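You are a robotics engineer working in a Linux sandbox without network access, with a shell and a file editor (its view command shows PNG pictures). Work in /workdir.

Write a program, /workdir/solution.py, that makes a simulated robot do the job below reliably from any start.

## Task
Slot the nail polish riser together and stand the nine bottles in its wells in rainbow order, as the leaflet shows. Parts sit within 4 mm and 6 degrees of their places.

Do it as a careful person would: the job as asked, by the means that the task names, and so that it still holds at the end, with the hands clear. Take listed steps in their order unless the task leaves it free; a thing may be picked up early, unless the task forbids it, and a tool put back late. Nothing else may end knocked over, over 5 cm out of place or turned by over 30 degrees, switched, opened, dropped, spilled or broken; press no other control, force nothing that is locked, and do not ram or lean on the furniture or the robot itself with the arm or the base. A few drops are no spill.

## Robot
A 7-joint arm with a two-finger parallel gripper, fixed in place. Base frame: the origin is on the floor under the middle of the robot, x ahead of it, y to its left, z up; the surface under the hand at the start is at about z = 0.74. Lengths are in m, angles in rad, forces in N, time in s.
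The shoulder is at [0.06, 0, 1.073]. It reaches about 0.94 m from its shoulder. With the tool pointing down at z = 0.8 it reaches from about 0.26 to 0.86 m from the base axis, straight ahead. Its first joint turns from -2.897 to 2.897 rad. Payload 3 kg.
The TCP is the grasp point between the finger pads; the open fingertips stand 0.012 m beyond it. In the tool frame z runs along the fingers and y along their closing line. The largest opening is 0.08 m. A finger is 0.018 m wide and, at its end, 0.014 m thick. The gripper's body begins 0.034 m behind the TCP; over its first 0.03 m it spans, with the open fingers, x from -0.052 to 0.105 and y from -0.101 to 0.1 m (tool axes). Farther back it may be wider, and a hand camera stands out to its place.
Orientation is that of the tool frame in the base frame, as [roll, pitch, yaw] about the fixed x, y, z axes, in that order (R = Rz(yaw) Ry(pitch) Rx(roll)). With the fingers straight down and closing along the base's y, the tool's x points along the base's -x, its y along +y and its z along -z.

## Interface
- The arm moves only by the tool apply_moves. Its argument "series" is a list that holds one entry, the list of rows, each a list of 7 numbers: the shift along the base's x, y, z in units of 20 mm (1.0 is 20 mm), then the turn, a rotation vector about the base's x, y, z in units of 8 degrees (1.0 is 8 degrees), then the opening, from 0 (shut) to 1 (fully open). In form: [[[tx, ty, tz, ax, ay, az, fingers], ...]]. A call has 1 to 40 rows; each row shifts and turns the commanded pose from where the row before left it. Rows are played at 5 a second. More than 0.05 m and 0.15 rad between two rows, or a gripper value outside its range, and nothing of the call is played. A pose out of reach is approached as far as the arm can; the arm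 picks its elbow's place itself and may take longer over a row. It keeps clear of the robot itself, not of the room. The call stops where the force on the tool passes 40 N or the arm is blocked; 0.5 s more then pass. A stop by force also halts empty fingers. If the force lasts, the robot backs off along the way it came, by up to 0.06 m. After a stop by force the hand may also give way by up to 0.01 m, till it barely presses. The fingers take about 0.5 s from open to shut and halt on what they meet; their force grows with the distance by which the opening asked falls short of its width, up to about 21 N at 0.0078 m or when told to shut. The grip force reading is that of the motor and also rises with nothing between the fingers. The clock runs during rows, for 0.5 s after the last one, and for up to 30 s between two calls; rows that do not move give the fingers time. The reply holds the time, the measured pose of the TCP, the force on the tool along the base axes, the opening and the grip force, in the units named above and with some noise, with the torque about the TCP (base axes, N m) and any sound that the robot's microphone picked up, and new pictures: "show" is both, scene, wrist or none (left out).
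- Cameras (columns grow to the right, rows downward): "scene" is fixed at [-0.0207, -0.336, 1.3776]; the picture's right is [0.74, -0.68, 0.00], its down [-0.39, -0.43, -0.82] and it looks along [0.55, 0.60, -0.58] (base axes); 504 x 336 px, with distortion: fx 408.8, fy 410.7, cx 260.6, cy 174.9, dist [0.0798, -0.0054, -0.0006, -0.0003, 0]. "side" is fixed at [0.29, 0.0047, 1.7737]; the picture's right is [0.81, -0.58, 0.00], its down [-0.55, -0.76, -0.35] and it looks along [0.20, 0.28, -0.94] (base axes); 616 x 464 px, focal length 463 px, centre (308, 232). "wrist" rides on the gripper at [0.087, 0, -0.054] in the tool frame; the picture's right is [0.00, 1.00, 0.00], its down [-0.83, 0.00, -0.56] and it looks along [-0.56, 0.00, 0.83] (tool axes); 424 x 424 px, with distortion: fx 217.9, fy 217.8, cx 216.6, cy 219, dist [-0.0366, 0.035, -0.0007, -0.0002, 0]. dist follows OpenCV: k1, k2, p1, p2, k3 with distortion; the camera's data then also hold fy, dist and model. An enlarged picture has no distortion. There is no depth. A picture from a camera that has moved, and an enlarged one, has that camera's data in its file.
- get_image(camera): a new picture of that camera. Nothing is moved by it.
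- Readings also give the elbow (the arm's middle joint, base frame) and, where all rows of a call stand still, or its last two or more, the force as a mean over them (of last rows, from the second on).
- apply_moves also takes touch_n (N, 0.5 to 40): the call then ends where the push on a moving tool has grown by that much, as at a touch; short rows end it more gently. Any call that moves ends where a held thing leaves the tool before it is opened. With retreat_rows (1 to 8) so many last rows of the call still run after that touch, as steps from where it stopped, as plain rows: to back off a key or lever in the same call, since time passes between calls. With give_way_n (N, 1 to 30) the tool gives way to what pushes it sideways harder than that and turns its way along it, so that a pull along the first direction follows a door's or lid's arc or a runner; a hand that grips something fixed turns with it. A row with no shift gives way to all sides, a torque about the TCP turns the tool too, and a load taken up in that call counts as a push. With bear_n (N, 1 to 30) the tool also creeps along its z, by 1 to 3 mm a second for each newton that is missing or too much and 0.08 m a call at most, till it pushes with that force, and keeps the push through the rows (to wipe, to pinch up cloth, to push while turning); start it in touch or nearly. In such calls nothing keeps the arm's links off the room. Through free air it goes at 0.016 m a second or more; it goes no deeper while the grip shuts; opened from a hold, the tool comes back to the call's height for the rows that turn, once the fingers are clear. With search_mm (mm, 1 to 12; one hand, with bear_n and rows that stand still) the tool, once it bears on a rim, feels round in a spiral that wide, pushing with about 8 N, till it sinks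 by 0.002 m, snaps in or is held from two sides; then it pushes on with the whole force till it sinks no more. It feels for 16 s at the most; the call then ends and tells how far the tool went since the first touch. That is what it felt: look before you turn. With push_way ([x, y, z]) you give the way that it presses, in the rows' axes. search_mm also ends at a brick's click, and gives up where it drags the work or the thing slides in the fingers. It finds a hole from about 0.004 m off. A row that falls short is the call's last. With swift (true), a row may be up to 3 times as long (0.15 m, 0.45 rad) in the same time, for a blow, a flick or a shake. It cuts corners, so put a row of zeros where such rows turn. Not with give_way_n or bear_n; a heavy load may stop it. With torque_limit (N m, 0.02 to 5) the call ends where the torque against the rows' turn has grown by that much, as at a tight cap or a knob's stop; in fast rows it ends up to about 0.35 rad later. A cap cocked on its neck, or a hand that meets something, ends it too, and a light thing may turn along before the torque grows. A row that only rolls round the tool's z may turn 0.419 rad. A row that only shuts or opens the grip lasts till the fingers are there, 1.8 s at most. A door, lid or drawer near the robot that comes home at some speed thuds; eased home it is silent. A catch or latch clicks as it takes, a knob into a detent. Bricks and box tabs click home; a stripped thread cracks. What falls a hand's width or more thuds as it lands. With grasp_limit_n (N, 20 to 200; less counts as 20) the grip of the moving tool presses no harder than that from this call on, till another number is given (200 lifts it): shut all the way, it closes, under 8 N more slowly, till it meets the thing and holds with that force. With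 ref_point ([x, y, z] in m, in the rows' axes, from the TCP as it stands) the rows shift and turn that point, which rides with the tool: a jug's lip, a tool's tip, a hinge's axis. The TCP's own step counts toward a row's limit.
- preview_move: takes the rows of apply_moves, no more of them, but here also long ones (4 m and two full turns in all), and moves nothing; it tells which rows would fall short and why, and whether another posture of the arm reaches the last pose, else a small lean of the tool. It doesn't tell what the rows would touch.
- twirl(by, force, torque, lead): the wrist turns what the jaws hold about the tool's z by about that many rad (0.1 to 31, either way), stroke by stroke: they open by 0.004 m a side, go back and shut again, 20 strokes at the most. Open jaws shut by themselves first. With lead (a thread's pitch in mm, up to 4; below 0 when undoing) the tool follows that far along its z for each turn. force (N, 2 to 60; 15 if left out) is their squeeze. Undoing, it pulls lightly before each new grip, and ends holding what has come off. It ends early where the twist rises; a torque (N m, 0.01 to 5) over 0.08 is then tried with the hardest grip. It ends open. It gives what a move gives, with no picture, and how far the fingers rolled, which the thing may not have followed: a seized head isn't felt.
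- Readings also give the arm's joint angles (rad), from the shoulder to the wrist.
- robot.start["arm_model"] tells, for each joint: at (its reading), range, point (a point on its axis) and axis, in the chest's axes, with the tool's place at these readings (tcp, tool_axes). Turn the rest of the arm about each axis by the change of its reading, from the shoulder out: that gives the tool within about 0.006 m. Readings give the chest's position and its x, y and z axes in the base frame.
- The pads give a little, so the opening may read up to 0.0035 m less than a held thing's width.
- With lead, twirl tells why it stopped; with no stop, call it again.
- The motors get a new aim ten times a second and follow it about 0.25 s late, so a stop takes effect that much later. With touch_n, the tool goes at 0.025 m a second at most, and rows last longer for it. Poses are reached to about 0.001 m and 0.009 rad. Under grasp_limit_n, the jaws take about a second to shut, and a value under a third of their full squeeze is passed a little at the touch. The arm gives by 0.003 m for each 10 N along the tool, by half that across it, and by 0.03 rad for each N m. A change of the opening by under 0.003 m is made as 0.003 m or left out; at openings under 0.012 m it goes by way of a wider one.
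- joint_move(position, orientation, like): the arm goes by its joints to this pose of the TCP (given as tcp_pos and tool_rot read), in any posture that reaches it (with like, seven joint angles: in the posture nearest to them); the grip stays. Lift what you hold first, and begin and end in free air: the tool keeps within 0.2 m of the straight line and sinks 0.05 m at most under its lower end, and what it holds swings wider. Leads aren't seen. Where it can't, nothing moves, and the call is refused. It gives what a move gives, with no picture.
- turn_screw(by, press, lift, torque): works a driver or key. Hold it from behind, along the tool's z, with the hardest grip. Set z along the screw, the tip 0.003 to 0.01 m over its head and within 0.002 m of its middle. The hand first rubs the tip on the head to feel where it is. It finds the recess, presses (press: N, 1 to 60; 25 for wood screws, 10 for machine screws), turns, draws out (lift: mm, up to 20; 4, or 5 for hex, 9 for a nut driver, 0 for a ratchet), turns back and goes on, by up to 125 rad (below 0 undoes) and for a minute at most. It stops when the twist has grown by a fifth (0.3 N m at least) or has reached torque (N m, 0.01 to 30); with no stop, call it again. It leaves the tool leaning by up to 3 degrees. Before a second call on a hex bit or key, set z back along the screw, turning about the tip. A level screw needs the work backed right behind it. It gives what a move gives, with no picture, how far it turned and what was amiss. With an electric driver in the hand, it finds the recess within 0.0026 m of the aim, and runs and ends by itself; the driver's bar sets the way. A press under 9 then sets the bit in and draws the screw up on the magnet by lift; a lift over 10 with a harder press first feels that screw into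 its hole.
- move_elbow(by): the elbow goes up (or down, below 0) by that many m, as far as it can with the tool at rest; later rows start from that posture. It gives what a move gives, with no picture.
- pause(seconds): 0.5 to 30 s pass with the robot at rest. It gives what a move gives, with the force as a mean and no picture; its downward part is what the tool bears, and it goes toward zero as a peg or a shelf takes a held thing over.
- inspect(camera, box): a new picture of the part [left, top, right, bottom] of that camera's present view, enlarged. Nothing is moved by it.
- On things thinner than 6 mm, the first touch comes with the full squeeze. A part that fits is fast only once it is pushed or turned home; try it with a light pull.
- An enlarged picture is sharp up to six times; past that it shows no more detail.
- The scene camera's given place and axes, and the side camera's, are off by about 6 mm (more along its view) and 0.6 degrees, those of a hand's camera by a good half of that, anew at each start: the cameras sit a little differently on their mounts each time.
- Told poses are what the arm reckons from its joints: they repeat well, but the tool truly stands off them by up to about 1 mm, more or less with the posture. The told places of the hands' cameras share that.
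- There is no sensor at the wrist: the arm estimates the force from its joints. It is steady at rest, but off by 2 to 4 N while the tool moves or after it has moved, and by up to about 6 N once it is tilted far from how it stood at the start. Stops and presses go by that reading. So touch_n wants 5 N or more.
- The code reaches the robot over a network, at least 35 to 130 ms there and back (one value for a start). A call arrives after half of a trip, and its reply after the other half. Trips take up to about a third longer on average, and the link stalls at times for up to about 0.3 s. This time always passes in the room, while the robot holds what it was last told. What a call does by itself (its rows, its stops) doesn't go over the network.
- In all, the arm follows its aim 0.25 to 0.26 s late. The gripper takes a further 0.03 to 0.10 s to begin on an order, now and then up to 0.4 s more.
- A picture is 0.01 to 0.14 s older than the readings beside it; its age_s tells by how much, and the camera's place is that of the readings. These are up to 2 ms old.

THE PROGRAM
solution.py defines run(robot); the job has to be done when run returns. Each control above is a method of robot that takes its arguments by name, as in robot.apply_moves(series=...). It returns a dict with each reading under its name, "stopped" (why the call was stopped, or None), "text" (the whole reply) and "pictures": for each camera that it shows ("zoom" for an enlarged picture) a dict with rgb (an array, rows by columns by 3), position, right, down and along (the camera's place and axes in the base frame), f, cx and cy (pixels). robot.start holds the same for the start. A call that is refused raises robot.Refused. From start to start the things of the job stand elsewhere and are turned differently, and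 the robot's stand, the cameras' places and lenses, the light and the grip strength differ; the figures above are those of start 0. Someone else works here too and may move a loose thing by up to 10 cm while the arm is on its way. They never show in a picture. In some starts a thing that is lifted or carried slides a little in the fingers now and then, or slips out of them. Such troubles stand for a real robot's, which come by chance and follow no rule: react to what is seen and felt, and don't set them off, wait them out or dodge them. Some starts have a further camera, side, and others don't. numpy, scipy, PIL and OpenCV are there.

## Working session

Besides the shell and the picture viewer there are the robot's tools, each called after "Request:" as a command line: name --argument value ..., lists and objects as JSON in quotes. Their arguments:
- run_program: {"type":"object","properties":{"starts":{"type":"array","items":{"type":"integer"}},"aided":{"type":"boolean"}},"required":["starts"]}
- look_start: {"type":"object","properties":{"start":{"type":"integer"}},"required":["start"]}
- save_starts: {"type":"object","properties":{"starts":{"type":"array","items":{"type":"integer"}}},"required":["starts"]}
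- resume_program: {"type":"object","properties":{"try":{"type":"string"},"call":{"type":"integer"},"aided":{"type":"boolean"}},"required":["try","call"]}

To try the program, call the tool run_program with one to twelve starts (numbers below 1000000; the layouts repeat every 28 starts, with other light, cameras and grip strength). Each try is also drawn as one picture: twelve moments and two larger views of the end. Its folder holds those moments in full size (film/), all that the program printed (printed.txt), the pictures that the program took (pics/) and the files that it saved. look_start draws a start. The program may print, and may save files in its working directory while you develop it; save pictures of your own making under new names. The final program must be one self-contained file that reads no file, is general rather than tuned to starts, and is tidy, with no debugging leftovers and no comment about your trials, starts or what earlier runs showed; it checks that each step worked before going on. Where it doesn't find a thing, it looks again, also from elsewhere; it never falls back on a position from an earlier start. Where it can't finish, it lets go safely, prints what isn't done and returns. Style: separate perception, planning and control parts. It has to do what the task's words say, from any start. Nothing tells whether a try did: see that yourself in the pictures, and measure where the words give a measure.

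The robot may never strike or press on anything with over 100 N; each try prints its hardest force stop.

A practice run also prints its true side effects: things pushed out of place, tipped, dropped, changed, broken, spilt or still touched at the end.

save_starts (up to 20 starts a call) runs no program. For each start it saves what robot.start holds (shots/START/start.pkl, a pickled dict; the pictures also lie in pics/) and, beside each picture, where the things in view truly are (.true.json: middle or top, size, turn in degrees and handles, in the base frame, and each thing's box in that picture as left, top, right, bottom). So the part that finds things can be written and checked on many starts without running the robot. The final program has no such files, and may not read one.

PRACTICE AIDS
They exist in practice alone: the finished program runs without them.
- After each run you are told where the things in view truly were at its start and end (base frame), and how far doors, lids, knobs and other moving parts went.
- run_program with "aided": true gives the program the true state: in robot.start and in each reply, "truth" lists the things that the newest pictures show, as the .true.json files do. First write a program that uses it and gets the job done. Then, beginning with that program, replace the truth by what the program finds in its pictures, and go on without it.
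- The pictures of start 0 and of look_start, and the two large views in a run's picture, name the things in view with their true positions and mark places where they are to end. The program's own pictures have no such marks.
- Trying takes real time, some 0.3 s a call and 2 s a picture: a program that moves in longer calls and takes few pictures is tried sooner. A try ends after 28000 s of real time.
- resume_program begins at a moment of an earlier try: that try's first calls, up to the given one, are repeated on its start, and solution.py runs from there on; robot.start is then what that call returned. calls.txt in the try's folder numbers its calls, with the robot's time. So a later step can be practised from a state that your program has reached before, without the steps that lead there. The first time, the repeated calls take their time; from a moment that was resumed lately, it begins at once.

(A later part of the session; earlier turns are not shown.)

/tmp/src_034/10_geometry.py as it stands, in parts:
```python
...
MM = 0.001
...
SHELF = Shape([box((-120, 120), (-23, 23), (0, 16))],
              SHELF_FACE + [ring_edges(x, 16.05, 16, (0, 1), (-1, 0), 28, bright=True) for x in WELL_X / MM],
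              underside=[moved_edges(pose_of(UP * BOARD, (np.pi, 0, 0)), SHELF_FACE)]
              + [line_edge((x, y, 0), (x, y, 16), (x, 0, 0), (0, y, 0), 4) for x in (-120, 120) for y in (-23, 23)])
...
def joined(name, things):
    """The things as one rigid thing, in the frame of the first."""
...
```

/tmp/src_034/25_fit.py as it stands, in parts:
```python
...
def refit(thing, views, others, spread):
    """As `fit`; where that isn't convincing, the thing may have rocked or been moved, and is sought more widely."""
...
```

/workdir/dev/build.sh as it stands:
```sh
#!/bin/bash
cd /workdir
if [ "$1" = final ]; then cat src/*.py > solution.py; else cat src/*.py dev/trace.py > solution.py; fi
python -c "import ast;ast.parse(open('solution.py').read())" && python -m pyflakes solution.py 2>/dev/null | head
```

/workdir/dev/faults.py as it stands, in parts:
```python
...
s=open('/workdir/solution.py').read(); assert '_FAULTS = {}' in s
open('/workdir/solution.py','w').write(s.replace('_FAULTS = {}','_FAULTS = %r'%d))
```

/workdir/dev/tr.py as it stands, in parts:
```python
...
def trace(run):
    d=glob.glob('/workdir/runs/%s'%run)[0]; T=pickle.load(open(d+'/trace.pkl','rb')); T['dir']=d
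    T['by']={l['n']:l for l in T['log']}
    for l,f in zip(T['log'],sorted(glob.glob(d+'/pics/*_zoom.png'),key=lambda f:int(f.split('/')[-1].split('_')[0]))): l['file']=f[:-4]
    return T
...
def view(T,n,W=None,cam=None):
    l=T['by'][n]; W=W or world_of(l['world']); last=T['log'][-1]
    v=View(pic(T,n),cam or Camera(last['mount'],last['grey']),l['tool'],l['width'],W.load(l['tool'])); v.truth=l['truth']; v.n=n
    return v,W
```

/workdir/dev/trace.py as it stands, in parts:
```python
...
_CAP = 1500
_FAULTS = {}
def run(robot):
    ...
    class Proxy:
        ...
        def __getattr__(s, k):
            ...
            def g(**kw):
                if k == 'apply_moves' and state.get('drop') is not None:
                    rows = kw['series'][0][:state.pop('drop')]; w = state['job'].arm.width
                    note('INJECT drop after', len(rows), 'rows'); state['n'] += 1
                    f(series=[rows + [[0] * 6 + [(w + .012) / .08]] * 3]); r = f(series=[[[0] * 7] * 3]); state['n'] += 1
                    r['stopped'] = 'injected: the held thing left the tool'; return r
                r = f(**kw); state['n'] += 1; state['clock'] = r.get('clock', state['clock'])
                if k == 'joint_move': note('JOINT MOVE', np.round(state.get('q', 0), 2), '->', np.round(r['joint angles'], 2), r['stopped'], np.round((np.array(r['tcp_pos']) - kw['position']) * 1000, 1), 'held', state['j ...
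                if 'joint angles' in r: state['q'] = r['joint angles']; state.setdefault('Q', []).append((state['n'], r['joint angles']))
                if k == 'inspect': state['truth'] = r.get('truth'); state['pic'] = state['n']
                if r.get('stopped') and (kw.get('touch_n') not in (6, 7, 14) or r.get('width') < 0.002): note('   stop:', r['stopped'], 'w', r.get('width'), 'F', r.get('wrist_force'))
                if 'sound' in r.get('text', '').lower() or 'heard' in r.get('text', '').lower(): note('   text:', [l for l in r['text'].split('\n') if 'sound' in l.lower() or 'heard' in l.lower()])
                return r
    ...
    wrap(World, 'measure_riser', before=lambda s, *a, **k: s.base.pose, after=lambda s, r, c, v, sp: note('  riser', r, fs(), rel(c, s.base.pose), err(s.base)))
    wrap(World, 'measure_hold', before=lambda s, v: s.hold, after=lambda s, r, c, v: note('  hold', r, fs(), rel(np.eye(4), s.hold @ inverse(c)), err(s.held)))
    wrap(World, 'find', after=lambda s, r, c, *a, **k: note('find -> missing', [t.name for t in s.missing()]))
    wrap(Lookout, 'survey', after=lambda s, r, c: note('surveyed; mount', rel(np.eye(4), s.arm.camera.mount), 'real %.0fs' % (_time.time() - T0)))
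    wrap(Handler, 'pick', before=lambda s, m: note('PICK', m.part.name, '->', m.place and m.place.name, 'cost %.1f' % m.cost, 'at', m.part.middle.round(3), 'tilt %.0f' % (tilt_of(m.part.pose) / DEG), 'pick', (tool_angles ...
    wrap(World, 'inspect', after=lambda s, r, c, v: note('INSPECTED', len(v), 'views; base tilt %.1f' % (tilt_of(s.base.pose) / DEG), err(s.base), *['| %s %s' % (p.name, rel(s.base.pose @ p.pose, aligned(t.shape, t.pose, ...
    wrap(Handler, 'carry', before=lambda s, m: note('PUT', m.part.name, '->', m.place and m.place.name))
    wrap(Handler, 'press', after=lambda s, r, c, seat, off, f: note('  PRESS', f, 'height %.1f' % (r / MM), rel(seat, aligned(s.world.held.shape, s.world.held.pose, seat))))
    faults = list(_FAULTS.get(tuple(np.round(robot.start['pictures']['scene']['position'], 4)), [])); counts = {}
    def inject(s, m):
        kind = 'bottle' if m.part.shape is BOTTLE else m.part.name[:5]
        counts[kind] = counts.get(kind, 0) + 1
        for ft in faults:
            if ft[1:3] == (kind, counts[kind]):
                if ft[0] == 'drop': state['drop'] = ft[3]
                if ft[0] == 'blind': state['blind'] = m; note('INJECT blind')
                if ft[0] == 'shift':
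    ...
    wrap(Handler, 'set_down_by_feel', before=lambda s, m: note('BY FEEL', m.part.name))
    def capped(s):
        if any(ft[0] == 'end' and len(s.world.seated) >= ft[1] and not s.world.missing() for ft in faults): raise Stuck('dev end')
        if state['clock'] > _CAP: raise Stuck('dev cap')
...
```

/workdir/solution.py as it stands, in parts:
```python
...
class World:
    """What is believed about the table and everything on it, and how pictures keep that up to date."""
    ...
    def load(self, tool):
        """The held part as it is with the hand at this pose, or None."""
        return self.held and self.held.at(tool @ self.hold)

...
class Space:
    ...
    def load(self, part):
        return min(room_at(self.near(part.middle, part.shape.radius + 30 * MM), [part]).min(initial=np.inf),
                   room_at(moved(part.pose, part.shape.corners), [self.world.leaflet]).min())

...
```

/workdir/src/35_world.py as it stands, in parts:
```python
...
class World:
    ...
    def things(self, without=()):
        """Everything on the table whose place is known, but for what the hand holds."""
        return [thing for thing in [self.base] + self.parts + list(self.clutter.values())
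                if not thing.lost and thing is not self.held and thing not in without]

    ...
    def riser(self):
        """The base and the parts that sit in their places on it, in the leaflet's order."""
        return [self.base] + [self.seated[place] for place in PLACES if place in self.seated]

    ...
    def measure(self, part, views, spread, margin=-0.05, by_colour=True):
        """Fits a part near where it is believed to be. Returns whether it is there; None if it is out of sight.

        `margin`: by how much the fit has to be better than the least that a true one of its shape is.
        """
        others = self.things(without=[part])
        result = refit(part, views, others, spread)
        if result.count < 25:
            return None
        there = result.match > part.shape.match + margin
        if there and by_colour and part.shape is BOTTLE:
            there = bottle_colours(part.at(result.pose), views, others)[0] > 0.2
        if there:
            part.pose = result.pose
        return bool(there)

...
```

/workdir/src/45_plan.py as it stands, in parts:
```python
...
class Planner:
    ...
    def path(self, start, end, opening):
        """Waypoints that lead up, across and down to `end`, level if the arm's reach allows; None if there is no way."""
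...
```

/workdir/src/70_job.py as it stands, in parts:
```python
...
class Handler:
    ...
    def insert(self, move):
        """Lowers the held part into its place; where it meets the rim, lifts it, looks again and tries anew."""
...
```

```bash
cd /workdir; sleep 45; cut -c1-200 runs/034_start180/trace.txt | sed -n 76,118p; echo; cut -c1-180 runs/034_start186/trace.txt | sed -n 38,100p
```

```text
 117   276   measure orange True m 0.93 n 137 [-0.5  0.4  0.5  0.   0.   0. ] 
 119   281   measure orange True m 0.88 n 137 [-0.3 -0.1  0.6  0.   0.   0. ] 
 121   284 PUT orange -> orange
 123   288   hold True m 0.88 n 101 [0. 0. 0. 0. 0. 0.] 
 123   288   riser True m 0.86 n 581 [ 0.1 -0.8 -0.7  0.2 -0.2 -0. ] 
 123   288   measure shelf 2 True m 0.96 n 139 [ 0.   0.   0.  -0.  -0.1  0. ] 
 125   292   hold True m 0.88 n 102 [0. 0. 0. 0. 0. 0.] 
 125   292   riser True m 0.89 n 372 [-0.3  0.2  0.1  0.1  0.   0. ] 
 125   292   measure shelf 2 True m 0.92 n 87 [ 0.   0.   0.1 -0.  -0.  -0. ] 
 128   296   hold True m 0.86 n 78 [0. 0. 0. 0. 0. 0.] 
 128   296   PRESS 7 height -0.3 [ 0.2  0.5 -0.3  0.   0.  -0. ]
 131   299   riser True m 0.86 n 582 [ 0.3  0.2 -0.5  0.1 -0.1 -0. ] 
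 131   299   measure orange True m 0.90 n 113 [ 0.4 -0.7  0.2  0.1  0.3  0. ] 
 131   299 PICK red -> red cost 0.1 at [0.467 0.405 0.787] tilt 0 pick [71. -0.  0.] put [-30.  -0.   0.] open 34 real 80s
 133   304   measure red True m 0.91 n 138 [ 0.6 -1.1 -0.2  0.   0.   0. ] 
 135   309   measure red True m 0.86 n 137 [-0.1  0.5 -0.6  0.   0.   0. ] 
 137   312 PUT red -> red
 139   317   hold True m 0.87 n 99 [0. 0. 0. 0. 0. 0.] 
 139   317   riser True m 0.87 n 587 [ 0.1 -0.1  0.2  0.   0.   0. ] 
 139   317   measure shelf 2 True m 0.94 n 90 [ 0.   0.3  0.  -0.  -0.   0. ] 
 141   321   hold True m 0.81 n 103 [0. 0. 0. 0. 0. 0.] 
 141   321   riser True m 0.88 n 471 [ 0.1  0.1  0.2 -0.1 -0.   0. ] 
 141   321   measure shelf 2 True m 0.92 n 54 [ 0.1  0.4  0.1 -0.  -0.2 -0. ] 
 144   325   hold True m 0.85 n 78 [0. 0. 0. 0. 0. 0.] 
 144   325   PRESS 7 height 0.3 [-1.2  0.2  0.2  0.1  0.2 -0. ]
 147   328   riser True m 0.84 n 633 [-0.1 -0.2  0.   0.1  0.1 -0. ] 
 147   328   measure red True m 0.86 n 113 [ 0.1 -0.4  0.1  0.1  0.3  0. ] 
 147   328 PICK yellow -> yellow cost 0.1 at [0.38  0.404 0.786] tilt 0 pick [77. -0.  0.] put [-15.  -0.   0.] open 34 real 82s
 149   334   measure yellow True m 0.94 n 137 [ 0.5 -0.2  0.   0.   0.   0. ] 
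 151   339   measure yellow True m 0.88 n 137 [-0.3 -0.1  0.4  0.   0.   0. ] 
 153   341 PUT yellow -> yellow
 155   346   hold True m 0.85 n 102 [0. 0. 0. 0. 0. 0.] 
 155   346   riser True m 0.84 n 624 [ 0.1  0.6 -0.1  0.3 -0.1 -0.1] 
 155   346   measure shelf 2 True m 0.65 n 69 [ 1.4  1.3  3.9 -2.1 -0.8  0.5] 
 157   350   hold True m 0.87 n 104 [0. 0. 0. 0. 0. 0.] 
 157   350   riser True m 0.83 n 382 [-0.1 -0.  -0.  -0.1  0.   0.1] 
 157   350   measure shelf 2 False m 0.63 n 46 [ 0.  0.  0.  0. -0.  0.] 
 160   354   hold True m 0.86 n 76 [0. 0. 0. 0. 0. 0.] 
 160   354   PRESS 7 height -1.5 [ 1.7  0.8 -1.6 -0.1 -0.2 -0. ]
 164   359   riser True m 0.85 n 627 [-0.  -0.1  0.   0.  -0.  -0.1] 
 164   359   measure yellow True m 0.85 n 114 [ 0.7  0.9  0.1 -1.4 -0.  -0. ] 
 164   359 PICK red -> red cost 0.6 at [0.302 0.654 0.882] tilt 1 pick [80. -1.  0.] put [255.   3.   1.] open 34 real 85s
 166   363   measure red True m 0.91 n 110 [ 1.2 -0.1  0.   0.   0.   0. ] 

  68   177   measure shelf 3 True m 0.90 n 201 [-1.2 -0.5  2.3 -0.1  0.2  0.2] 
  70   182   measure shelf 3 True m 0.92 n 167 [-0.2  0.4  0.2  0.  -0.1 -0.1] 
  72   185 PUT shelf 3 -> bottom shelf
  75   195   hold True m 0.88 n 154 [-0.8 -0.9  0.3  0.1  0.1  0.1] 
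  75   195   riser True m 0.73 n 43 [-0.4 -0.3  0.3  0.3 -0.1 -0.1] 
  77   199   hold True m 0.86 n 154 [ 0.  -0.1 -0.  -0.1 -0.  -0. ] 
  77   199   riser True m 0.80 n 39 [ 0.2  0.2  0.  -0.   0.   0. ] 
  77   199   measure panel 2 True m 0.72 n 27 [ 0.   0.1  0.   0.  -0.  -0. ] 
  80   202   hold True m 0.91 n 153 [ 0. -0. -0. -0.  0.  0.] 
  80   202   PRESS 7 height 14.9 [-0.4  1.2 14.5  0.3  0.1 -0.2]
  82   203   hold True m 0.88 n 154 [-0.  0.  0. -0. -0. -0.] 
  82   203   riser True m 0.88 n 29 [-0.   0.4 -0.  -0.   0.   0.1] 
  85   207   hold True m 0.94 n 131 [ 0.4 -0.  -0.1  0.  -3.3  0.1] 
  85   207   PRESS 7 height 15.5 [ 0.2  0.3  7.5 -0.4 -3.8 -0. ]
  87   208   hold True m 0.91 n 131 [-0.   0.1  0.  -0.1 -0.   0. ] 
  87   208   riser True m 0.88 n 25 [ 0.1  0.   0.  -0.  -0.  -0. ] 
  90   211   hold True m 0.93 n 112 [ 0.8 -0.1  0.1  0.1 -7.4 -0.1] 
  90   211   PRESS 7 height 31.5 [-0.2  0.7 15.8  0.1 -7.5  0.4]
  92   212   hold True m 0.92 n 112 [ 0.   0.1 -0.  -0.  -0.1 -0. ] 
  92   212 SETBACK shelf 3 has swung in the fingers
  97   224   riser True m 0.77 n 174 [-0.1  0.   0.  -0.2  0.1 -0. ] 
  97   224 INSPECTED 2 views; base tilt 0.2  | left panel [-0.6  0.   0.5 -0.1  0.3  0.2] | right panel [ 0.1  0.9 -0.4 -0.1  0.1  0.3] 2
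  97   224 PUT shelf 3 -> bottom shelf
  99   232   hold True m 0.93 n 112 [-0. -0.  0. -0. -0. -0.] 
  99   232   riser True m 0.78 n 77 [ 0.2 -0.2  0.5 -0.1 -0.   0.1] 
  99   232   measure panel 1 True m 0.71 n 36 [ 0.  0.  0.  0. -0. -0.] 
 101   235   hold True m 0.93 n 112 [ 0.  -0.   0.   0.  -0.2  0. ] 
 101   235   riser None m 0.86 n 20 [ 0.  0.  0. -0.  0.  0.] 
 104   239   hold True m 0.97 n 106 [ 0.5 -0.   0.   0.  -3.9  0. ] 
 104   239   PRESS 7 height 15.6 [ 0.8  0.1  7.  -0.3 -4.1 -0.1]
 106   240   hold True m 0.95 n 109 [ 0.1 -0.  -0.   0.1 -0.1  0.1] 
 106   240   riser None m 0.98 n 17 [ 0.  0.  0. -0.  0.  0.] 
 109   243   hold True m 0.96 n 111 [ 0.2  0.  -0.   0.  -0.6  0. ] 
 109   243   PRESS 7 height 15.2 [-0.5  0.5 14.4  0.1 -0.4  0. ]
 111   244   hold True m 0.94 n 112 [-0.1 -0.   0.1  0.  -0.1  0. ] 
 111   244   riser None m 0.92 n 19 [ 0.  0.  0. -0.  0.  0.] 
 114   248   hold True m 0.95 n 112 [ 0.  0. -0. -0. -0. -0.] 
 114   248   PRESS 7 height 14.2 [-1.3  0.4 14.1 -0.1  0.  -0.4]
 116   249   hold True m 0.95 n 111 [ 0.  -0.  -0.1  0.   0.5  0. ] 
 116   249   PRESS 14 height 8.5 [-1.9  0.1  6.1  0.2  1.1  0.3]
 118   251   hold True m 0.93 n 111 [-0.1 -0.   0.1  0.  -0.   0. ] 
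 118   251   riser None m 0.89 n 19 [ 0.  0.  0. -0.  0.  0.] 
 121   255   hold True m 0.95 n 106 [ 0.1  0.  -0.1 -0.  -0.   0. ] 
 121   255   PRESS 7 height 0.6 [ 0.  -0.  -0.4  0.  -0.5 -0.2]
 124   258   riser True m 0.72 n 212 [ 0.6  0.9 -0.3  0.3 -0.1  0.3] 
 124   258   measure shelf 3 True m 0.92 n 178 [-0.1  0.1 -0.6 -0.  -0.1 -0.2] 
 128   265   riser True m 0.78 n 1242 [ 0. -0.  0. -0. -0. -0.] 
 128   265 INSPECTED 2 views; base tilt 0.3  | left panel [ 0.3 -0.3  0.9 -0.4  0.   0.1] | right panel [-0.7 -1.5  0.6 -0.9  0.5 -0.3] | bottom shelf [-0.4 -0.1  0.1  0.3  0.4 -0.
 128   265 PICK shelf 1 -> middle shelf cost 0.9 at [0.873 0.013 0.755] tilt 0 pick [38. -0.  0.] put [-82.  -0.   0.] open 58 real 75s
 130   276   measure shelf 1 True m 0.93 n 205 [ 0.7 -0.8 -0.1 -0.2  0.1 -0. ] 
 132   281   measure shelf 1 True m 0.77 n 116 [ 0.2 -0.4  0.4 -0.2  0.   0. ] 
 134   284 PUT shelf 1 -> middle shelf
 136   290   hold True m 0.91 n 162 [-1.  -0.9  0.1  0.2  2.3 -0.2] 
 136   290   riser True m 0.67 n 120 [-0.1 -0.2  0.4  0.1  0.   0.1] 
 138   293   hold True m 0.88 n 163 [ 0.1 -0.1 -0.1 -0.   0.  -0. ] 
 138   293   riser True m 0.78 n 148 [-0.3  0.1 -0.1 -0.1  0.1  0. ] 
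 141   297   hold True m 0.86 n 193 [-0.1 -0.  -0.1 -0.1  1.7  0.1] 
 141   297   PRESS 7 height 10.9 [-0.7  0.6  6.7  0.   2.   0.2]
 143   299   hold True m 0.85 n 161 [-0.1  0.   0.  -0.1 -0.   0. ] 
 143   299   PRESS 14 height -0.1 [-0.1  0.8 -0.4  0.  -0.1  0.2]
 146   302   riser True m 0.76 n 394 [ 0.1  0.4 -0.2 -0.1 -0.   0.1] 
 146   302   measure shelf 1 True m 0.53 n 202 [-0.3  1.2 -0.6 -0.1  0.2  0.2] 
 146   302 PICK shelf 2 -> top shelf cost 4.0 at [ 0.933 -0.045  0.756] tilt 0 pick [-138.   36.    0.] put [-81.  36.   0.] open 62 real 80s
```

```bash
cd /workdir; python - <<'E'
def sub(path, old, new):
    s=open(path).read(); assert s.count(old)==1,(path,old,s.count(old)); open(path,'w').write(s.replace(old,new))
sub('src/35_world.py','''        others = self.things(without=[part])
        result = refit(part, views, others, spread)
''','''        others = self.things(without=[part])
        fast = part.shape is SHELF and part in self.riser() and len(self.seated) > 5      # the riser is built and in use
        result = (fit if fast else refit)(part, views, others, spread)
''')
E
dev/build.sh final; cat dev/lib.py | head -20; cd dev; cat > /tmp/t80.py <<'E'
import sys; sys.path.insert(0,'/workdir/dev')
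from tr import *
T=trace('034_start182')
ims=[]
for n in (68,70,72,74):
    v,W=view(T,n)
    im=v.rgb.copy().astype(np.float32); im[...,1]*=0.6+0.4*v.clear; im[...,2]*=0.6+0.4*v.clear
    ims.append(cv2.resize(im.astype(np.uint8),(400,400))[...,::-1])
    if n==68:
        r=refit(joined('riser',W.riser()),[v],W.things(without=W.riser()),(3,3,1,.5,.5,1.5)); print(r.match,r.count,(r.pose-W.base.pose)[:3,3]/MM)
cv2.imwrite('/tmp/m80.png',np.hstack(ims))
E
python /tmp/t80.py
```

```text
import sys,glob,pickle,time,types,os
import numpy as np, cv2
np.set_printoptions(precision=2,suppress=True,linewidth=170)
sys.path.insert(0,'/workdir/dev')
from sheet import sheet
_src=''.join(open(f).read() for f in sorted(glob.glob('/workdir/src/*.py')))
_d="/tmp/b%d"%os.getpid(); os.makedirs(_d,exist_ok=True); open(_d+"/built.py","w").write(_src)
sys.path.insert(0,_d)
import built
from built import *
LOGS={int(p.split('start')[1].split('/')[0]):p for p in sorted(glob.glob('/workdir/runs/0[01][80]_start*/log.pkl'))}
SH={'riser base':BASE,'stepped side panel':PANEL,'riser shelf':SHELF,'polish bottle':BOTTLE,'panel holder':HOLDER,'beige felt board':FELT}
def load(s):
    D=pickle.load(open(LOGS[s],'rb'))
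    D['cam']=Camera()
    D['views']=[View(l['pic'],D['cam'],l['tool'],l['width']) for l in D['log']]
    D['things']=truth_things(D['truth'])
    return D
def truth_things(truth):
    out=[]
0.7978370690053026 101 [-0.37 -0.01  0.25]
```

View /tmp/m80.png

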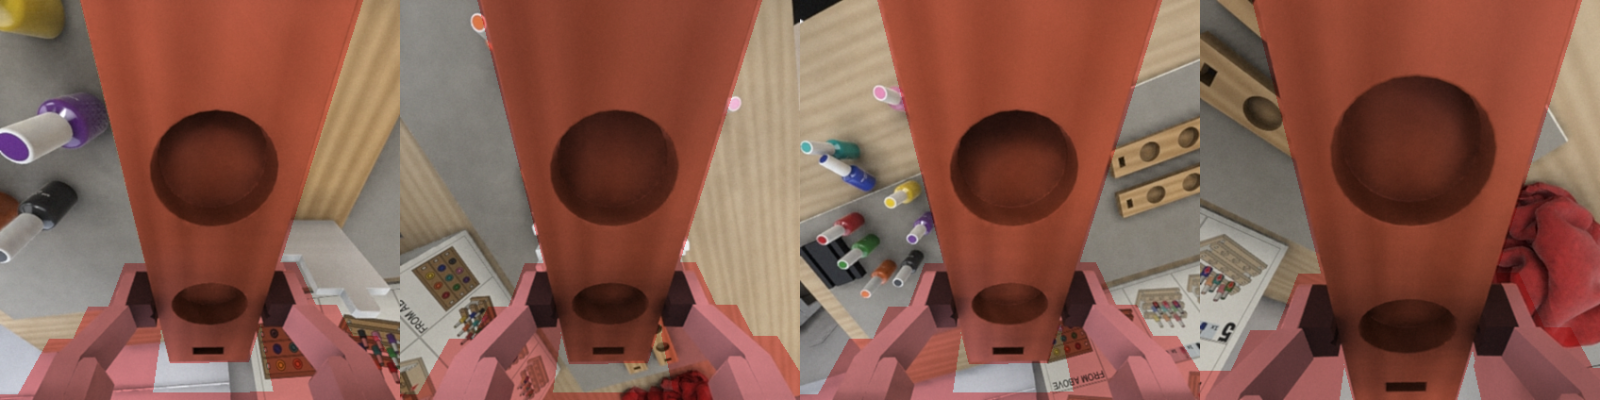

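```bash
cd /workdir; python - <<'E'
import pickle,numpy as np,re
keys={s:tuple(float(v) for v in np.round(pickle.load(open(f'shots/{s}/start.pkl','rb'))['pictures']['scene']['position'],4)) for s in (180,191,179)}
s=open('dev/trace.py').read()
F={keys[180]:[('shift','shelf',2,(0.06,-0.05)),('end',6)], keys[191]:[('shift','shelf',1,(-0.05,-0.04)),('nofind',),('end',5)], keys[179]:[('shift','shelf',3,(0.03,0.03)),('end',6)]}
s=s.replace("_FAULTS = {}","_FAULTS = %r"%F)
s=s.replace("    def capped(s):","""    plain_base = World.find_base
    World.find_base = lambda s, v: None if s.held and ('nofind',) in faults else plain_base(s, v)
    def capped(s):""")
open('dev/trace.py','w').write(s)
E
dev/build.sh; grep -n "_FAULTS =" solution.py
```

```text
2175:_FAULTS = {(-0.3596, 0.7575, 1.539): [('shift', 'shelf', 2, (0.06, -0.05)), ('end', 6)], (-0.5989, 0.809, 1.7849): [('shift', 'shelf', 1, (-0.05, -0.04)), ('nofind',), ('end', 5)], (0.2926, -0.0353, 1.6411): [('shift', 'shelf', 3, (0.03, 0.03)), ('end', 6)]}
```

Request:
run_program --starts '[182,181,180,191,179]'

```text
start 182: the program ran to its end; ended at 552 s after 291 calls; force stops 0; side effects: none; picture: runs/041_start182/film.png
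truly, at the start (base frame, m): riser base middle [0.586, 0.259, 0.756], turned 169.0 degrees; stepped side panel middle [0.567, -0.071, 0.803], turned -90.0 degrees; stepped side panel middle [0.567, -0.119, 0.803], turned -90.0 degrees; riser shelf middle [0.511, 0.57, 0.756], turned -90.0 degrees; riser shelf middle [0.588, 0.57, 0.756], turned -90.0 degrees; riser shelf middle [0.665, 0.57, 0.756], turned -90.0 degrees; polish bottle middle [0.519, -0.008, 0.787], turned 28.0 degrees; polish bottle middle [0.629, -0.006, 0.787], turned -90.0 degrees; polish bottle middle [0.505, 0.118, 0.787], turned -90.0 degrees; polish bottle middle [0.567, -0.006, 0.787], turned -90.0 degrees; polish bottle middle [0.405, 0.052, 0.781], turned 77.0 degrees; polish bottle middle [0.443, 0.053, 0.778], turned 162.0 degrees; polish bottle middle [0.567, 0.118, 0.787], turned -90.0 degrees; polish bottle middle [0.379, 0.177, 0.779], turned -172.0 degrees; polish bottle middle [0.629, 0.056, 0.787], turned -90.0 degrees; panel holder middle [0.577, -0.095, 0.756], turned -90.0 degrees
truly, at the end (base frame, m): riser base middle [0.586, 0.259, 0.756], turned 169.0 degrees; stepped side panel middle [0.689, 0.238, 0.804], turned -11.0 degrees; stepped side panel middle [0.483, 0.279, 0.804], turned -11.0 degrees; riser shelf middle [0.577, 0.209, 0.786], turned 169.0 degrees; riser shelf middle [0.587, 0.258, 0.816], turned 169.0 degrees; riser shelf middle [0.596, 0.307, 0.846], turned -11.0 degrees; polish bottle middle [0.538, 0.318, 0.883], turned 19.0 degrees; polish bottle middle [0.596, 0.307, 0.883], turned -100.0 degrees; polish bottle middle [0.655, 0.295, 0.883], turned -113.0 degrees; polish bottle middle [0.529, 0.269, 0.853], turned -40.0 degrees; polish bottle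 middle [0.587, 0.258, 0.853], turned -45.0 degrees; polish bottle middle [0.646, 0.245, 0.853], turned 67.0 degrees; polish bottle middle [0.519, 0.221, 0.823], turned -68.0 degrees; polish bottle middle [0.577, 0.209, 0.823], turned 48.0 degrees; polish bottle middle [0.636, 0.197, 0.823], turned -152.0 degrees; beige felt board middle [0.66, 0.29, 0.744], turned -90.0 degrees
Setback: teal lies a little differently
The riser is built and the nine bottles stand in rainbow order.

start 181: the program ran to its end; ended at 566 s after 272 calls; force stops 0; side effects: none; picture: runs/041_start181/film.png
truly, at the start (base frame, m): riser base middle [0.351, 0.64, 0.756], turned 136.0 degrees; stepped side panel middle [0.557, 0.316, 0.803], turned -45.0 degrees; stepped side panel middle [0.591, 0.282, 0.803], turned -45.0 degrees; riser shelf middle [0.208, 0.596, 0.756], turned -42.0 degrees; riser shelf middle [0.018, 0.614, 0.748], turned 123.0 degrees; riser shelf middle [0.173, 0.838, 0.756], turned -45.0 degrees; polish bottle middle [0.34, 0.465, 0.787], turned 87.0 degrees; polish bottle middle [0.328, 0.375, 0.779], turned 117.0 degrees; polish bottle middle [0.38, 0.405, 0.787], turned -45.0 degrees; polish bottle middle [0.46, 0.405, 0.787], turned 44.0 degrees; polish bottle middle [0.412, 0.451, 0.787], turned -96.0 degrees; polish bottle middle [0.548, 0.429, 0.787], turned 143.0 degrees; polish bottle middle [0.416, 0.359, 0.787], turned -131.0 degrees; polish bottle middle [0.519, 0.348, 0.787], turned -1.0 degrees; polish bottle middle [0.34, 0.262, 0.779], turned -10.0 degrees
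truly, at the end (base frame, m): riser base middle [0.351, 0.64, 0.756], turned 136.0 degrees; stepped side panel middle [0.275, 0.712, 0.804], turned -44.0 degrees; stepped side panel middle [0.427, 0.567, 0.804], turned -44.0 degrees; riser shelf middle [0.351, 0.639, 0.816], turned -44.0 degrees; riser shelf middle [0.317, 0.603, 0.786], turned 136.0 degrees; riser shelf middle [0.385, 0.676, 0.846], turned -44.0 degrees; polish bottle middle [0.341, 0.717, 0.883], turned -10.0 degrees; polish bottle middle [0.384, 0.675, 0.883], turned 26.0 degrees; polish bottle middle [0.428, 0.634, 0.883], turned -136.0 degrees; polish bottle middle [0.308, 0.682, 0.853], turned -27.0 degrees; polish bottle middle [0.352, 0.639, 0.853], turned -96.0 degrees; polish bottle middle [0.395, 0.597, 0.853], turned 136.0 degrees; polish bottle middle [0.275, 0.645, 0.823], turned -155.0 degrees; polish bottle middle [0.318, 0.604, 0.823], turned 13.0 degrees; polish bottle middle [0.361, 0.562, 0.823], turned -151.0 degrees; beige felt board middle [0.367, 0.637, 0.744], turned -45.0 degrees
The riser is built and the nine bottles stand in rainbow order.

start 180: the program ran to its end; ended at 380 s after 153 calls; force stops 0; side effects: none; picture: runs/041_start180/film.png
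truly, at the start (base frame, m): riser base middle [0.309, 0.578, 0.756], turned -45.0 degrees; stepped side panel middle [0.557, 0.316, 0.803], turned -45.0 degrees; stepped side panel middle [0.591, 0.282, 0.803], turned -45.0 degrees; riser shelf middle [0.008, 0.661, 0.752], turned 159.0 degrees; riser shelf middle [0.118, 0.784, 0.756], turned -45.0 degrees; riser shelf middle [0.173, 0.838, 0.756], turned -45.0 degrees; polish bottle middle [0.467, 0.405, 0.787], turned -45.0 degrees; polish bottle middle [0.555, 0.405, 0.787], turned -45.0 degrees; polish bottle middle [0.38, 0.405, 0.787], turned -45.0 degrees; polish bottle middle [0.505, 0.352, 0.787], turned -85.0 degrees; polish bottle middle [0.499, 0.474, 0.787], turned 115.0 degrees; polish bottle middle [0.275, 0.294, 0.779], turned -121.0 degrees; polish bottle middle [0.44, 0.453, 0.787], turned 29.0 degrees; polish bottle middle [0.401, 0.362, 0.787], turned -53.0 degrees; polish bottle middle [0.246, 0.35, 0.779], turned 127.0 degrees; panel holder middle [0.581, 0.306, 0.756], turned -45.0 degrees
truly, at the end (base frame, m): riser base middle [0.309, 0.578, 0.756], turned -45.0 degrees; stepped side panel middle [0.234, 0.652, 0.804], turned -45.0 degrees; stepped side panel middle [0.383, 0.503, 0.804], turned -45.0 degrees; riser shelf middle [0.274, 0.542, 0.786], turned 135.0 degrees; riser shelf middle [0.309, 0.577, 0.816], turned -45.0 degrees; riser shelf middle [0.344, 0.613, 0.846], turned 135.0 degrees; polish bottle middle [0.467, 0.405, 0.787], turned -45.0 degrees; polish bottle middle [0.344, 0.613, 0.883], turned -110.0 degrees; polish bottle middle [0.38, 0.405, 0.787], turned -45.0 degrees; polish bottle middle [0.505, 0.352, 0.787], turned -85.0 degrees; polish bottle middle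 [0.499, 0.474, 0.787], turned 115.0 degrees; polish bottle middle [0.275, 0.294, 0.779], turned -121.0 degrees; polish bottle middle [0.44, 0.453, 0.787], turned 29.0 degrees; polish bottle middle [0.401, 0.362, 0.787], turned -53.0 degrees; polish bottle middle [0.246, 0.35, 0.779], turned 127.0 degrees; beige felt board middle [0.367, 0.637, 0.744], turned -45.0 degrees
Setback: the next part can't be seen or can't be got at
Stopped: dev end. Not in place: red, yellow, green, teal, blue, purple, pink, black.

start 191: the program ran to its end; ended at 467 s after 185 calls; force stops 0; side effects: none; picture: runs/041_start191/film.png
truly, at the start (base frame, m): riser base middle [0.412, 0.597, 0.756], turned 48.0 degrees; stepped side panel middle [0.628, 0.315, 0.803], turned -45.0 degrees; stepped side panel middle [0.662, 0.281, 0.803], turned -45.0 degrees; riser shelf middle [0.112, 0.637, 0.753], turned -157.0 degrees; riser shelf middle [0.19, 0.783, 0.756], turned -45.0 degrees; riser shelf middle [0.244, 0.838, 0.756], turned -45.0 degrees; polish bottle middle [0.358, 0.284, 0.779], turned -8.0 degrees; polish bottle middle [0.557, 0.318, 0.787], turned 62.0 degrees; polish bottle middle [0.45, 0.405, 0.787], turned -45.0 degrees; polish bottle middle [0.634, 0.397, 0.787], turned -16.0 degrees; polish bottle middle [0.538, 0.493, 0.787], turned -45.0 degrees; polish bottle middle [0.494, 0.361, 0.787], turned -45.0 degrees; polish bottle middle [0.411, 0.353, 0.779], turned 111.0 degrees; polish bottle middle [0.352, 0.381, 0.779], turned 104.0 degrees; polish bottle middle [0.566, 0.43, 0.787], turned 27.0 degrees; panel holder middle [0.652, 0.305, 0.756], turned -45.0 degrees
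truly, at the end (base frame, m): riser base middle [0.412, 0.597, 0.756], turned 48.0 degrees; stepped side panel middle [0.341, 0.519, 0.804], turned 48.0 degrees; stepped side panel middle [0.483, 0.674, 0.804], turned 48.0 degrees; riser shelf middle [0.449, 0.563, 0.786], turned 48.0 degrees; riser shelf middle [0.412, 0.597, 0.816], turned -132.0 degrees; riser shelf middle [0.375, 0.631, 0.846], turned -133.0 degrees; polish bottle middle [0.358, 0.284, 0.779], turned -8.0 degrees; polish bottle middle [0.557, 0.318, 0.787], turned 62.0 degrees; polish bottle middle [0.45, 0.405, 0.787], turned -45.0 degrees; polish bottle middle [0.634, 0.397, 0.787], turned -16.0 degrees; polish bottle middle [0.538, 0.493, 0.787], turned -45.0 degrees; polish bottle middle [0.494, 0.361, 0.787], turned -45.0 degrees; polish bottle middle [0.411, 0.353, 0.779], turned 111.0 degrees; polish bottle middle [0.352, 0.381, 0.779], turned 104.0 degrees; polish bottle middle [0.566, 0.43, 0.787], turned 27.0 degrees; beige felt board middle [0.438, 0.636, 0.744], turned -45.0 degrees
Setback: the riser is no longer where it was
Stopped: dev end. Not in place: red, orange, yellow, green, teal, blue, purple, pink, black.

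start 179: the program ran to its end; ended at 342 s after 151 calls; force stops 0; side effects: none; picture: runs/041_start179/film.png
truly, at the start (base frame, m): riser base middle [0.342, 0.638, 0.756], turned 42.0 degrees; stepped side panel middle [0.557, 0.315, 0.803], turned -45.0 degrees; stepped side panel middle [0.591, 0.281, 0.803], turned -45.0 degrees; riser shelf middle [0.074, 0.721, 0.756], turned 140.0 degrees; riser shelf middle [0.119, 0.783, 0.756], turned -45.0 degrees; riser shelf middle [0.218, 0.857, 0.756], turned -13.0 degrees; polish bottle middle [0.568, 0.401, 0.787], turned 169.0 degrees; polish bottle middle [0.321, 0.249, 0.779], turned -37.0 degrees; polish bottle middle [0.474, 0.412, 0.787], turned -113.0 degrees; polish bottle middle [0.314, 0.353, 0.779], turned -26.0 degrees; polish bottle middle [0.467, 0.493, 0.787], turned -45.0 degrees; polish bottle middle [0.502, 0.359, 0.787], turned -58.0 degrees; polish bottle middle [0.403, 0.486, 0.787], turned 170.0 degrees; polish bottle middle [0.346, 0.445, 0.787], turned 169.0 degrees; polish bottle middle [0.39, 0.396, 0.787], turned 39.0 degrees
truly, at the end (base frame, m): riser base middle [0.342, 0.638, 0.756], turned 42.0 degrees; stepped side panel middle [0.264, 0.568, 0.804], turned 42.0 degrees; stepped side panel middle [0.42, 0.709, 0.804], turned 42.0 degrees; riser shelf middle [0.376, 0.602, 0.786], turned 42.0 degrees; riser shelf middle [0.342, 0.639, 0.816], turned -138.0 degrees; riser shelf middle [0.308, 0.676, 0.846], turned 42.0 degrees; polish bottle middle [0.264, 0.637, 0.883], turned 175.0 degrees; polish bottle middle [0.321, 0.249, 0.779], turned -37.0 degrees; polish bottle middle [0.474, 0.412, 0.787], turned -113.0 degrees; polish bottle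 middle [0.314, 0.353, 0.779], turned -26.0 degrees; polish bottle middle [0.467, 0.493, 0.787], turned -45.0 degrees; polish bottle middle [0.502, 0.359, 0.787], turned -58.0 degrees; polish bottle middle [0.403, 0.487, 0.787], turned 170.0 degrees; polish bottle middle [0.346, 0.445, 0.787], turned 169.0 degrees; polish bottle middle [0.39, 0.396, 0.787], turned 39.0 degrees; beige felt board middle [0.368, 0.636, 0.744], turned -45.0 degrees
Setback: the riser is no longer where it was
Stopped: dev end. Not in place: orange, yellow, green, teal, blue, purple, pink, black.
```

```bash
cd /workdir; for r in 180 191 179; do echo == $r; grep -A42 "INJECT shift" runs/041_start$r/trace.txt | cut -c1-170; done; grep -B6 -A6 SETBACK runs/041_start182/trace.txt | cut -c1-170
```

```text
== 180
  92   226 INJECT shift (0.06, -0.05)
  92   226 PUT shelf 1 -> None
  94   231   hold True m 0.93 n 124 [-1.1 -0.5 -0.3  0.1 -0.1  0.1] 
  96   235   hold True m 0.97 n 123 [ 0.1 -0.  -0.   0.1 -0.1  0. ] 
 100   241   measure shelf 1 True m 0.96 n 201 [-1.1  0.1 -0.4 -0.1  0.   0. ] 
 104   277   riser False m 0.36 n 88 [ 0.  0.  0.  0.  0. -0.] 
 104   277 find -> missing []
 104   277 SETBACK the next part can't be seen or can't be got at
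 104   277 PICK shelf 1 -> middle shelf cost 0.3 at [-0.028  0.66   0.746] tilt 1 pick [135.  -0.   1.] put [135.  -0.   0.] open 62 real 782s
 106   290   measure shelf 1 True m 0.95 n 210 [ 0.5 -0.1  0.6 -0.4 -0.1 -0.1] 
 108   295   measure shelf 1 True m 0.93 n 143 [-0.  -0.4  0.5 -0.4 -0.  -0. ] 
 110   298 PUT shelf 1 -> middle shelf
 112   302   hold True m 0.92 n 130 [-0.9 -0.4 -0.4  0.3  0.1  0.1] 
 112   302   riser True m 0.91 n 87 [-0.1  0.1  0.1  0.2 -0.2  0. ] 
 112   302   measure panel 1 True m 0.90 n 50 [ 0.1  0.   0.   0.  -0.1 -0. ] 
 114   305   hold True m 0.95 n 130 [ 0.  -0.  -0.   0.2 -0.  -0. ] 
 114   305   riser True m 0.93 n 132 [-0.1 -0.1 -0.1 -0.   0.   0.1] 
 114   305   measure panel 1 True m 0.93 n 39 [ 0.1 -0.  -0.   0.  -0.1 -0. ] 
 117   310   hold True m 0.98 n 114 [ 0.   0.   0.   0.1 -0.2  0. ] 
 117   310   PRESS 7 height 0.6 [-0.7 -0.   0.1  0.1 -0.2  0.1]
 120   313   riser True m 0.85 n 346 [0.2 0.1 0.1 0.  0.1 0. ] 
 120   313   measure shelf 1 True m 0.97 n 178 [-0.8  0.1 -0.2  0.  -0.1  0.2] 
 120   313 PICK shelf 2 -> top shelf cost 3.1 at [0.174 0.837 0.755] tilt 1 pick [-45.  36.  -1.] put [135.  36.  -0.] open 62 real 892s
 122   322   measure shelf 2 True m 0.98 n 188 [-0.8 -0.4  0.8  0.  -0.2 -0. ] 
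 124   326   measure shelf 2 True m 0.98 n 144 [0.  0.2 0.2 0.2 0.  0. ] 
 126   329 PUT shelf 2 -> top shelf
 129   340   hold True m 0.96 n 132 [ 0.  -0.4  0.5  0.  -0.  -0.2] 
 129   340   riser True m 0.91 n 172 [ 0.1  0.1  0.5 -0.   0.1  0.1] 
 131   343   hold True m 0.96 n 132 [-0.  -0.1  0.  -0.1  0.  -0.1] 
 131   343   riser True m 0.92 n 190 [-0.3  0.   0.2  0.   0.  -0.1] 
 134   348   hold True m 0.96 n 116 [-0.  -0.  -0.  -0.1 -0.  -0. ] 
 134   348   PRESS 7 height 0.7 [-0.6  0.2  0.4  0.2  0.1 -0.2]
 137   351   riser True m 0.92 n 277 [-0.2 -0.1 -0.1  0.   0.   0. ] 
 137   351   measure shelf 2 True m 0.92 n 165 [-0.4  0.2 -0.  -0.   0.2 -0.2] 
 137   351 PICK orange -> orange cost 0.1 at [0.557 0.403 0.786] tilt 0 pick [36.  0.  0.] put [-30.  -0.   0.] open 34 real 1019s
 139   357   measure orange True m 0.94 n 137 [-1.4  0.9  0.5  0.   0.   0. ] 
 141   362   measure orange True m 0.89 n 137 [-0.1  0.2  0.7  0.   0.   0. ] 
 143   365 PUT orange -> orange
 145   369   hold True m 0.90 n 102 [0. 0. 0. 0. 0. 0.] 
 145   369   riser True m 0.90 n 577 [-0.1 -0.6 -0.7  0.1 -0.2 -0.1] 
 145   369   measure shelf 2 True m 0.95 n 137 [ 0.  -0.   0.1 -0.  -0.1 -0. ] 
 147   373   hold True m 0.90 n 103 [0. 0. 0. 0. 0. 0.] 
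 147   373   riser True m 0.88 n 374 [ 0.3  0.2  0.3 -0.1 -0.   0.1] 
== 191
  72   187 INJECT shift (-0.05, -0.04)
  72   187 PUT shelf 2 -> bottom shelf
  74   194   hold True m 0.91 n 123 [-0.5 -0.7 -0.3 -0.1  0.1 -0.4] 
  74   194   riser False m 0.31 n 84 [ 0. -0.  0.  0.  0. -0.] 
  74   194 SETBACK the riser is no longer where it was
  78   205 find -> missing ['base']
  88   224 find -> missing ['base']
  98   249 find -> missing ['base']
 108   269 find -> missing ['base']
 112   283   measure base False m 0.42 n 136 [ 0. -0.  0.  0.  0. -0.] 
 112   283   measure panel 1 False m 0.03 n 128 [ 0.  0.  0. -0. -0.  0.] 
 112   283   measure panel 2 False m 0.25 n 217 [ 0.  0.  0.  0. -0.  0.] 
 112   283 INSPECTED 2 views; base tilt 0.4  | left panel [-0.5 -0.1 -0.8 -0.2 -0.4 -0.2] | right panel [-0.2 -0.4  1.  -0.2 -0.4  0. ] 2
 112   283 PUT shelf 2 -> None
 114   294   hold True m 0.93 n 122 [-0.3 -0.1  0.1 -0.1  0.2  0.1] 
 116   298   hold True m 0.91 n 122 [ 0.1  0.  -0.1 -0.1  0.   0. ] 
 120   304   measure shelf 2 True m 0.97 n 210 [ 0.3  0.2 -0.2  0.1 -0.2  0. ] 
 124   315 find -> missing []
 128   333   riser True m 0.77 n 1048 [-0.  0. -0.  0.  0. -0.] 
 128   333 INSPECTED 2 views; base tilt 0.3  | left panel [-0.1 -0.2 -0.5 -0.3 -0.6 -0.1] | right panel [-0.3 -0.4  1.5 -0.1 -0.4 -0. ] 2
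 128   333 PICK shelf 2 -> bottom shelf cost 0.8 at [0.554 0.154 0.749] tilt 0 pick [-45.  -0.  -0.] put [228.  -0.  -0.] open 62 real 1052s
 130   348   measure shelf 2 True m 0.97 n 166 [-0.8 -0.5  0.2  0.  -0.1  0.2] 
 132   353   measure shelf 2 True m 0.91 n 151 [-0.   0.   0.   0.3  0.   0.1] 
 134   356 PUT shelf 2 -> bottom shelf
 137   365   hold True m 0.97 n 139 [ 0.1 -0.7  0.1  0.1  0.1  0.1] 
 137   365   riser True m 0.92 n 69 [-0.3  0.5  0.2 -0.2  0.1  0.2] 
 137   365   measure panel 1 True m 0.90 n 49 [-0.  0.  0. -0. -0.  0.] 
 139   369   hold True m 0.95 n 139 [-0.1 -0.1  0.1  0.  -0.   0.1] 
 139   369   riser None m 0.96 n 20 [-0.  0.  0. -0. -0.  0.] 
 142   373   hold True m 0.96 n 123 [ 0.   0.  -0.1 -0.1  0.1 -0. ] 
 142   373   PRESS 7 height -0.2 [-0.2  0.  -0.6  0.2  0.2  0.1]
 145   376   riser True m 0.91 n 113 [-0.2  0.4 -0.3  0.1 -0.1 -0.1] 
 145   376   measure shelf 2 True m 0.92 n 152 [-0.7 -0.2 -0.7  0.   0.3  0.1] 
 147   386 JOINT MOVE [ 0.29 -0.09  0.68  2.13  0.07  1.08  0.04] -> [ 0.98 -0.07  0.01  2.13  0.    1.08  0.09] None [-0.1 -0.   0.4] held None
 151   392   riser True m 0.82 n 1217 [ 0. -0.  0.  0. -0.  0.] 
 151   392 INSPECTED 2 views; base tilt 0.4  | left panel [-0.4  0.9 -2.   0.3 -0.5  0. ] | right panel [-0.6 -0.7  0.4 -0.7 -0.1 -0.1] | bottom shelf [ 0.2  0.2 -0.5  1.
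 151   392 PICK shelf 1 -> middle shelf cost 0.5 at [0.19  0.783 0.756] tilt 0 pick [135.  -0.  -0.] put [48.  0.  0.] open 58 real 1213s
 153   401   measure shelf 1 True m 0.98 n 210 [ 0.5  0.4  0.9 -0.1 -0.2  0. ] 
 155   406   measure shelf 1 True m 0.96 n 155 [-0.3 -0.1  0.3 -0.1 -0.   0. ] 
 157   409 PUT shelf 1 -> middle shelf
 159   413   hold True m 0.91 n 144 [-0.6 -0.7 -0.5  0.   0.   0. ] 
 159   413   riser True m 0.88 n 79 [ 0.   0.1 -0.2 -0.2  0.1  0.1] 
 159   413   measure panel 1 True m 0.82 n 42 [ 0.  -0.1 -0.  -0.   0.   0. ] 
== 179
 114   252 INJECT shift (0.03, 0.03)
 114   252 PUT shelf 3 -> top shelf
 117   266   hold True m 0.92 n 119 [-0.4  0.1 -0.2  0.2  0.6 -0.1] 
 117   266   riser False m 0.76 n 39 [-0.  0.  0. -0.  0.  0.] 
 117   266 SETBACK the riser is no longer where it was
 121   275 find -> missing []
 125   291   riser True m 0.83 n 863 [-0. -0.  0. -0.  0.  0.] 
 125   291 INSPECTED 2 views; base tilt 1.1  | left panel [ 0.   2.8 -1.2  0.9 -0.4 -0.1] | right panel [ 1.1  0.6  2.2 -0.  -2.  -0.4] | bottom shelf [ 0.2  1.1 -0.8  0.
 125   291 PUT shelf 3 -> top shelf
 127   304   hold True m 0.92 n 118 [-0.   0.  -0.   0.   0.2  0. ] 
 127   304   riser True m 0.80 n 136 [ 0.3 -0.2  0.6  0.1 -0.1 -0.1] 
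 127   304   measure panel 2 True m 0.85 n 37 [ 0.1 -0.2  0.  -0.  -0.  -0. ] 
 127   304   measure panel 1 True m 0.88 n 37 [-0.2 -0.1 -0.1 -0.  -0.1  0. ] 
 129   307   hold True m 0.93 n 118 [ 0.  -0.   0.  -0.  -0.1 -0. ] 
 129   307   riser True m 0.72 n 155 [ 0.3  0.3  0.2  0.1 -0.1 -0.2] 
 129   307   measure panel 2 True m 0.81 n 35 [ 0.2 -0.3 -0.  -0.1 -0.  -0. ] 
 129   307   measure panel 1 True m 0.83 n 38 [-0.1  0.1 -0.  -0.   0.  -0. ] 
 132   311   hold True m 0.93 n 101 [-0.   0.   0.  -0.  -0.1 -0.1] 
 132   311   PRESS 7 height -0.1 [ 0.5 -0.6 -1.6  0.2  0.6 -0.1]
 135   314   riser True m 0.82 n 254 [-0.5  0.1  0.4 -0.   0.   0.1] 
 135   314   measure shelf 3 True m 0.53 n 185 [ 0.6 -0.5 -0.9 -0.2  0.1 -0.2] 
 135   314 PICK red -> red cost 0.1 at [0.567 0.402 0.787] tilt 0 pick [35. -0. -0.] put [42.  0.  0.] open 34 real 935s
 137   320   measure red True m 0.81 n 138 [ 0.3 -0.9 -0.2  0.   0.   0. ] 
 139   325   measure red True m 0.81 n 138 [-0.1 -0.2 -0.6  0.   0.   0. ] 
 141   327 PUT red -> red
 143   331   hold True m 0.85 n 106 [0. 0. 0. 0. 0. 0.] 
 143   331   riser True m 0.84 n 483 [-0.6 -0.5  0.2 -0.   0.1 -0.1] 
 143   331   measure shelf 3 True m 0.50 n 124 [-0.1  0.  -0.1 -0.   0.1  0. ] 
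 145   335   hold True m 0.82 n 109 [0. 0. 0. 0. 0. 0.] 
 145   335   riser True m 0.86 n 392 [ 0.5  0.2 -0.1 -0.1 -0.   0.1] 
 145   335   measure shelf 3 True m 0.96 n 55 [-0.   0.  -0.  -0.   0.1  0. ] 
 148   338   hold True m 0.82 n 83 [0. 0. 0. 0. 0. 0.] 
 148   338   PRESS 7 height -0.2 [ 1.   0.2 -0.3 -0.1 -0.2  0. ]
 151   342   riser True m 0.81 n 637 [-0.7 -0.4 -0.3  0.   0.  -0.1] 
 151   342   measure red True m 0.81 n 113 [ 0.1  0.4 -0.  -0.1  0.2 -0. ] 
 151   342 END real 1008s cpu 93s mem 245
 216   416   hold True m 0.85 n 52 [ 1.6 -0.3 -0.8  0.1  0.7 -0. ] 
 216   416   PRESS 7 height 0.6 [-0.6  0.1  0.4  0.   0.6  0. ]
 219   419   riser True m 0.75 n 458 [0.2 0.3 0.1 0.4 0.  0.1] 
 219   419   measure blue True m 0.92 n 111 [-0.8 -0.3  0.3  0.   0.2 -0. ] 
 219   419 PICK teal -> teal cost 1.9 at [0.405 0.051 0.781] tilt 9 pick [180. -13.   0.] put [ 64. -23.   0.] open 34 real 1243s
 221   425   measure teal True m 0.87 n 137 [-0.4 -0.4 -2.6 -7.8  0.2  0.1] 
 221   425 SETBACK teal lies a little differently
 221   425 PICK teal -> teal cost 2.0 at [0.41  0.052 0.779] tilt 2 pick [187.  -8.   0.] put [ 64. -11.   0.] open 34 real 1258s
 223   429   measure teal True m 0.85 n 138 [0.4 0.2 1.1 0.  0.  0. ] 
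 225   434   measure teal True m 0.83 n 135 [ 0.3  0.1 -0.5  0.   0.   0. ] 
 227   436 PUT teal -> teal
 229   442   hold True m 0.90 n 104 [0. 0. 0. 0. 0. 0.] 
 229   442   riser True m 0.81 n 930 [ 0.1 -0.1 -0.1  0.   0.   0.1] 
```

```bash
cd /workdir; sed -i 's/^_FAULTS = .*/_FAULTS = {}/' dev/trace.py; dev/build.sh final; cp solution.py /tmp/final_042.py; cp -r src /tmp/src_042; wc -l solution.py; awk 'length>130' solution.py | wc -l; grep -n "open(\|pickle\|truth" solution.py
```

```text
2168 solution.py
0
```

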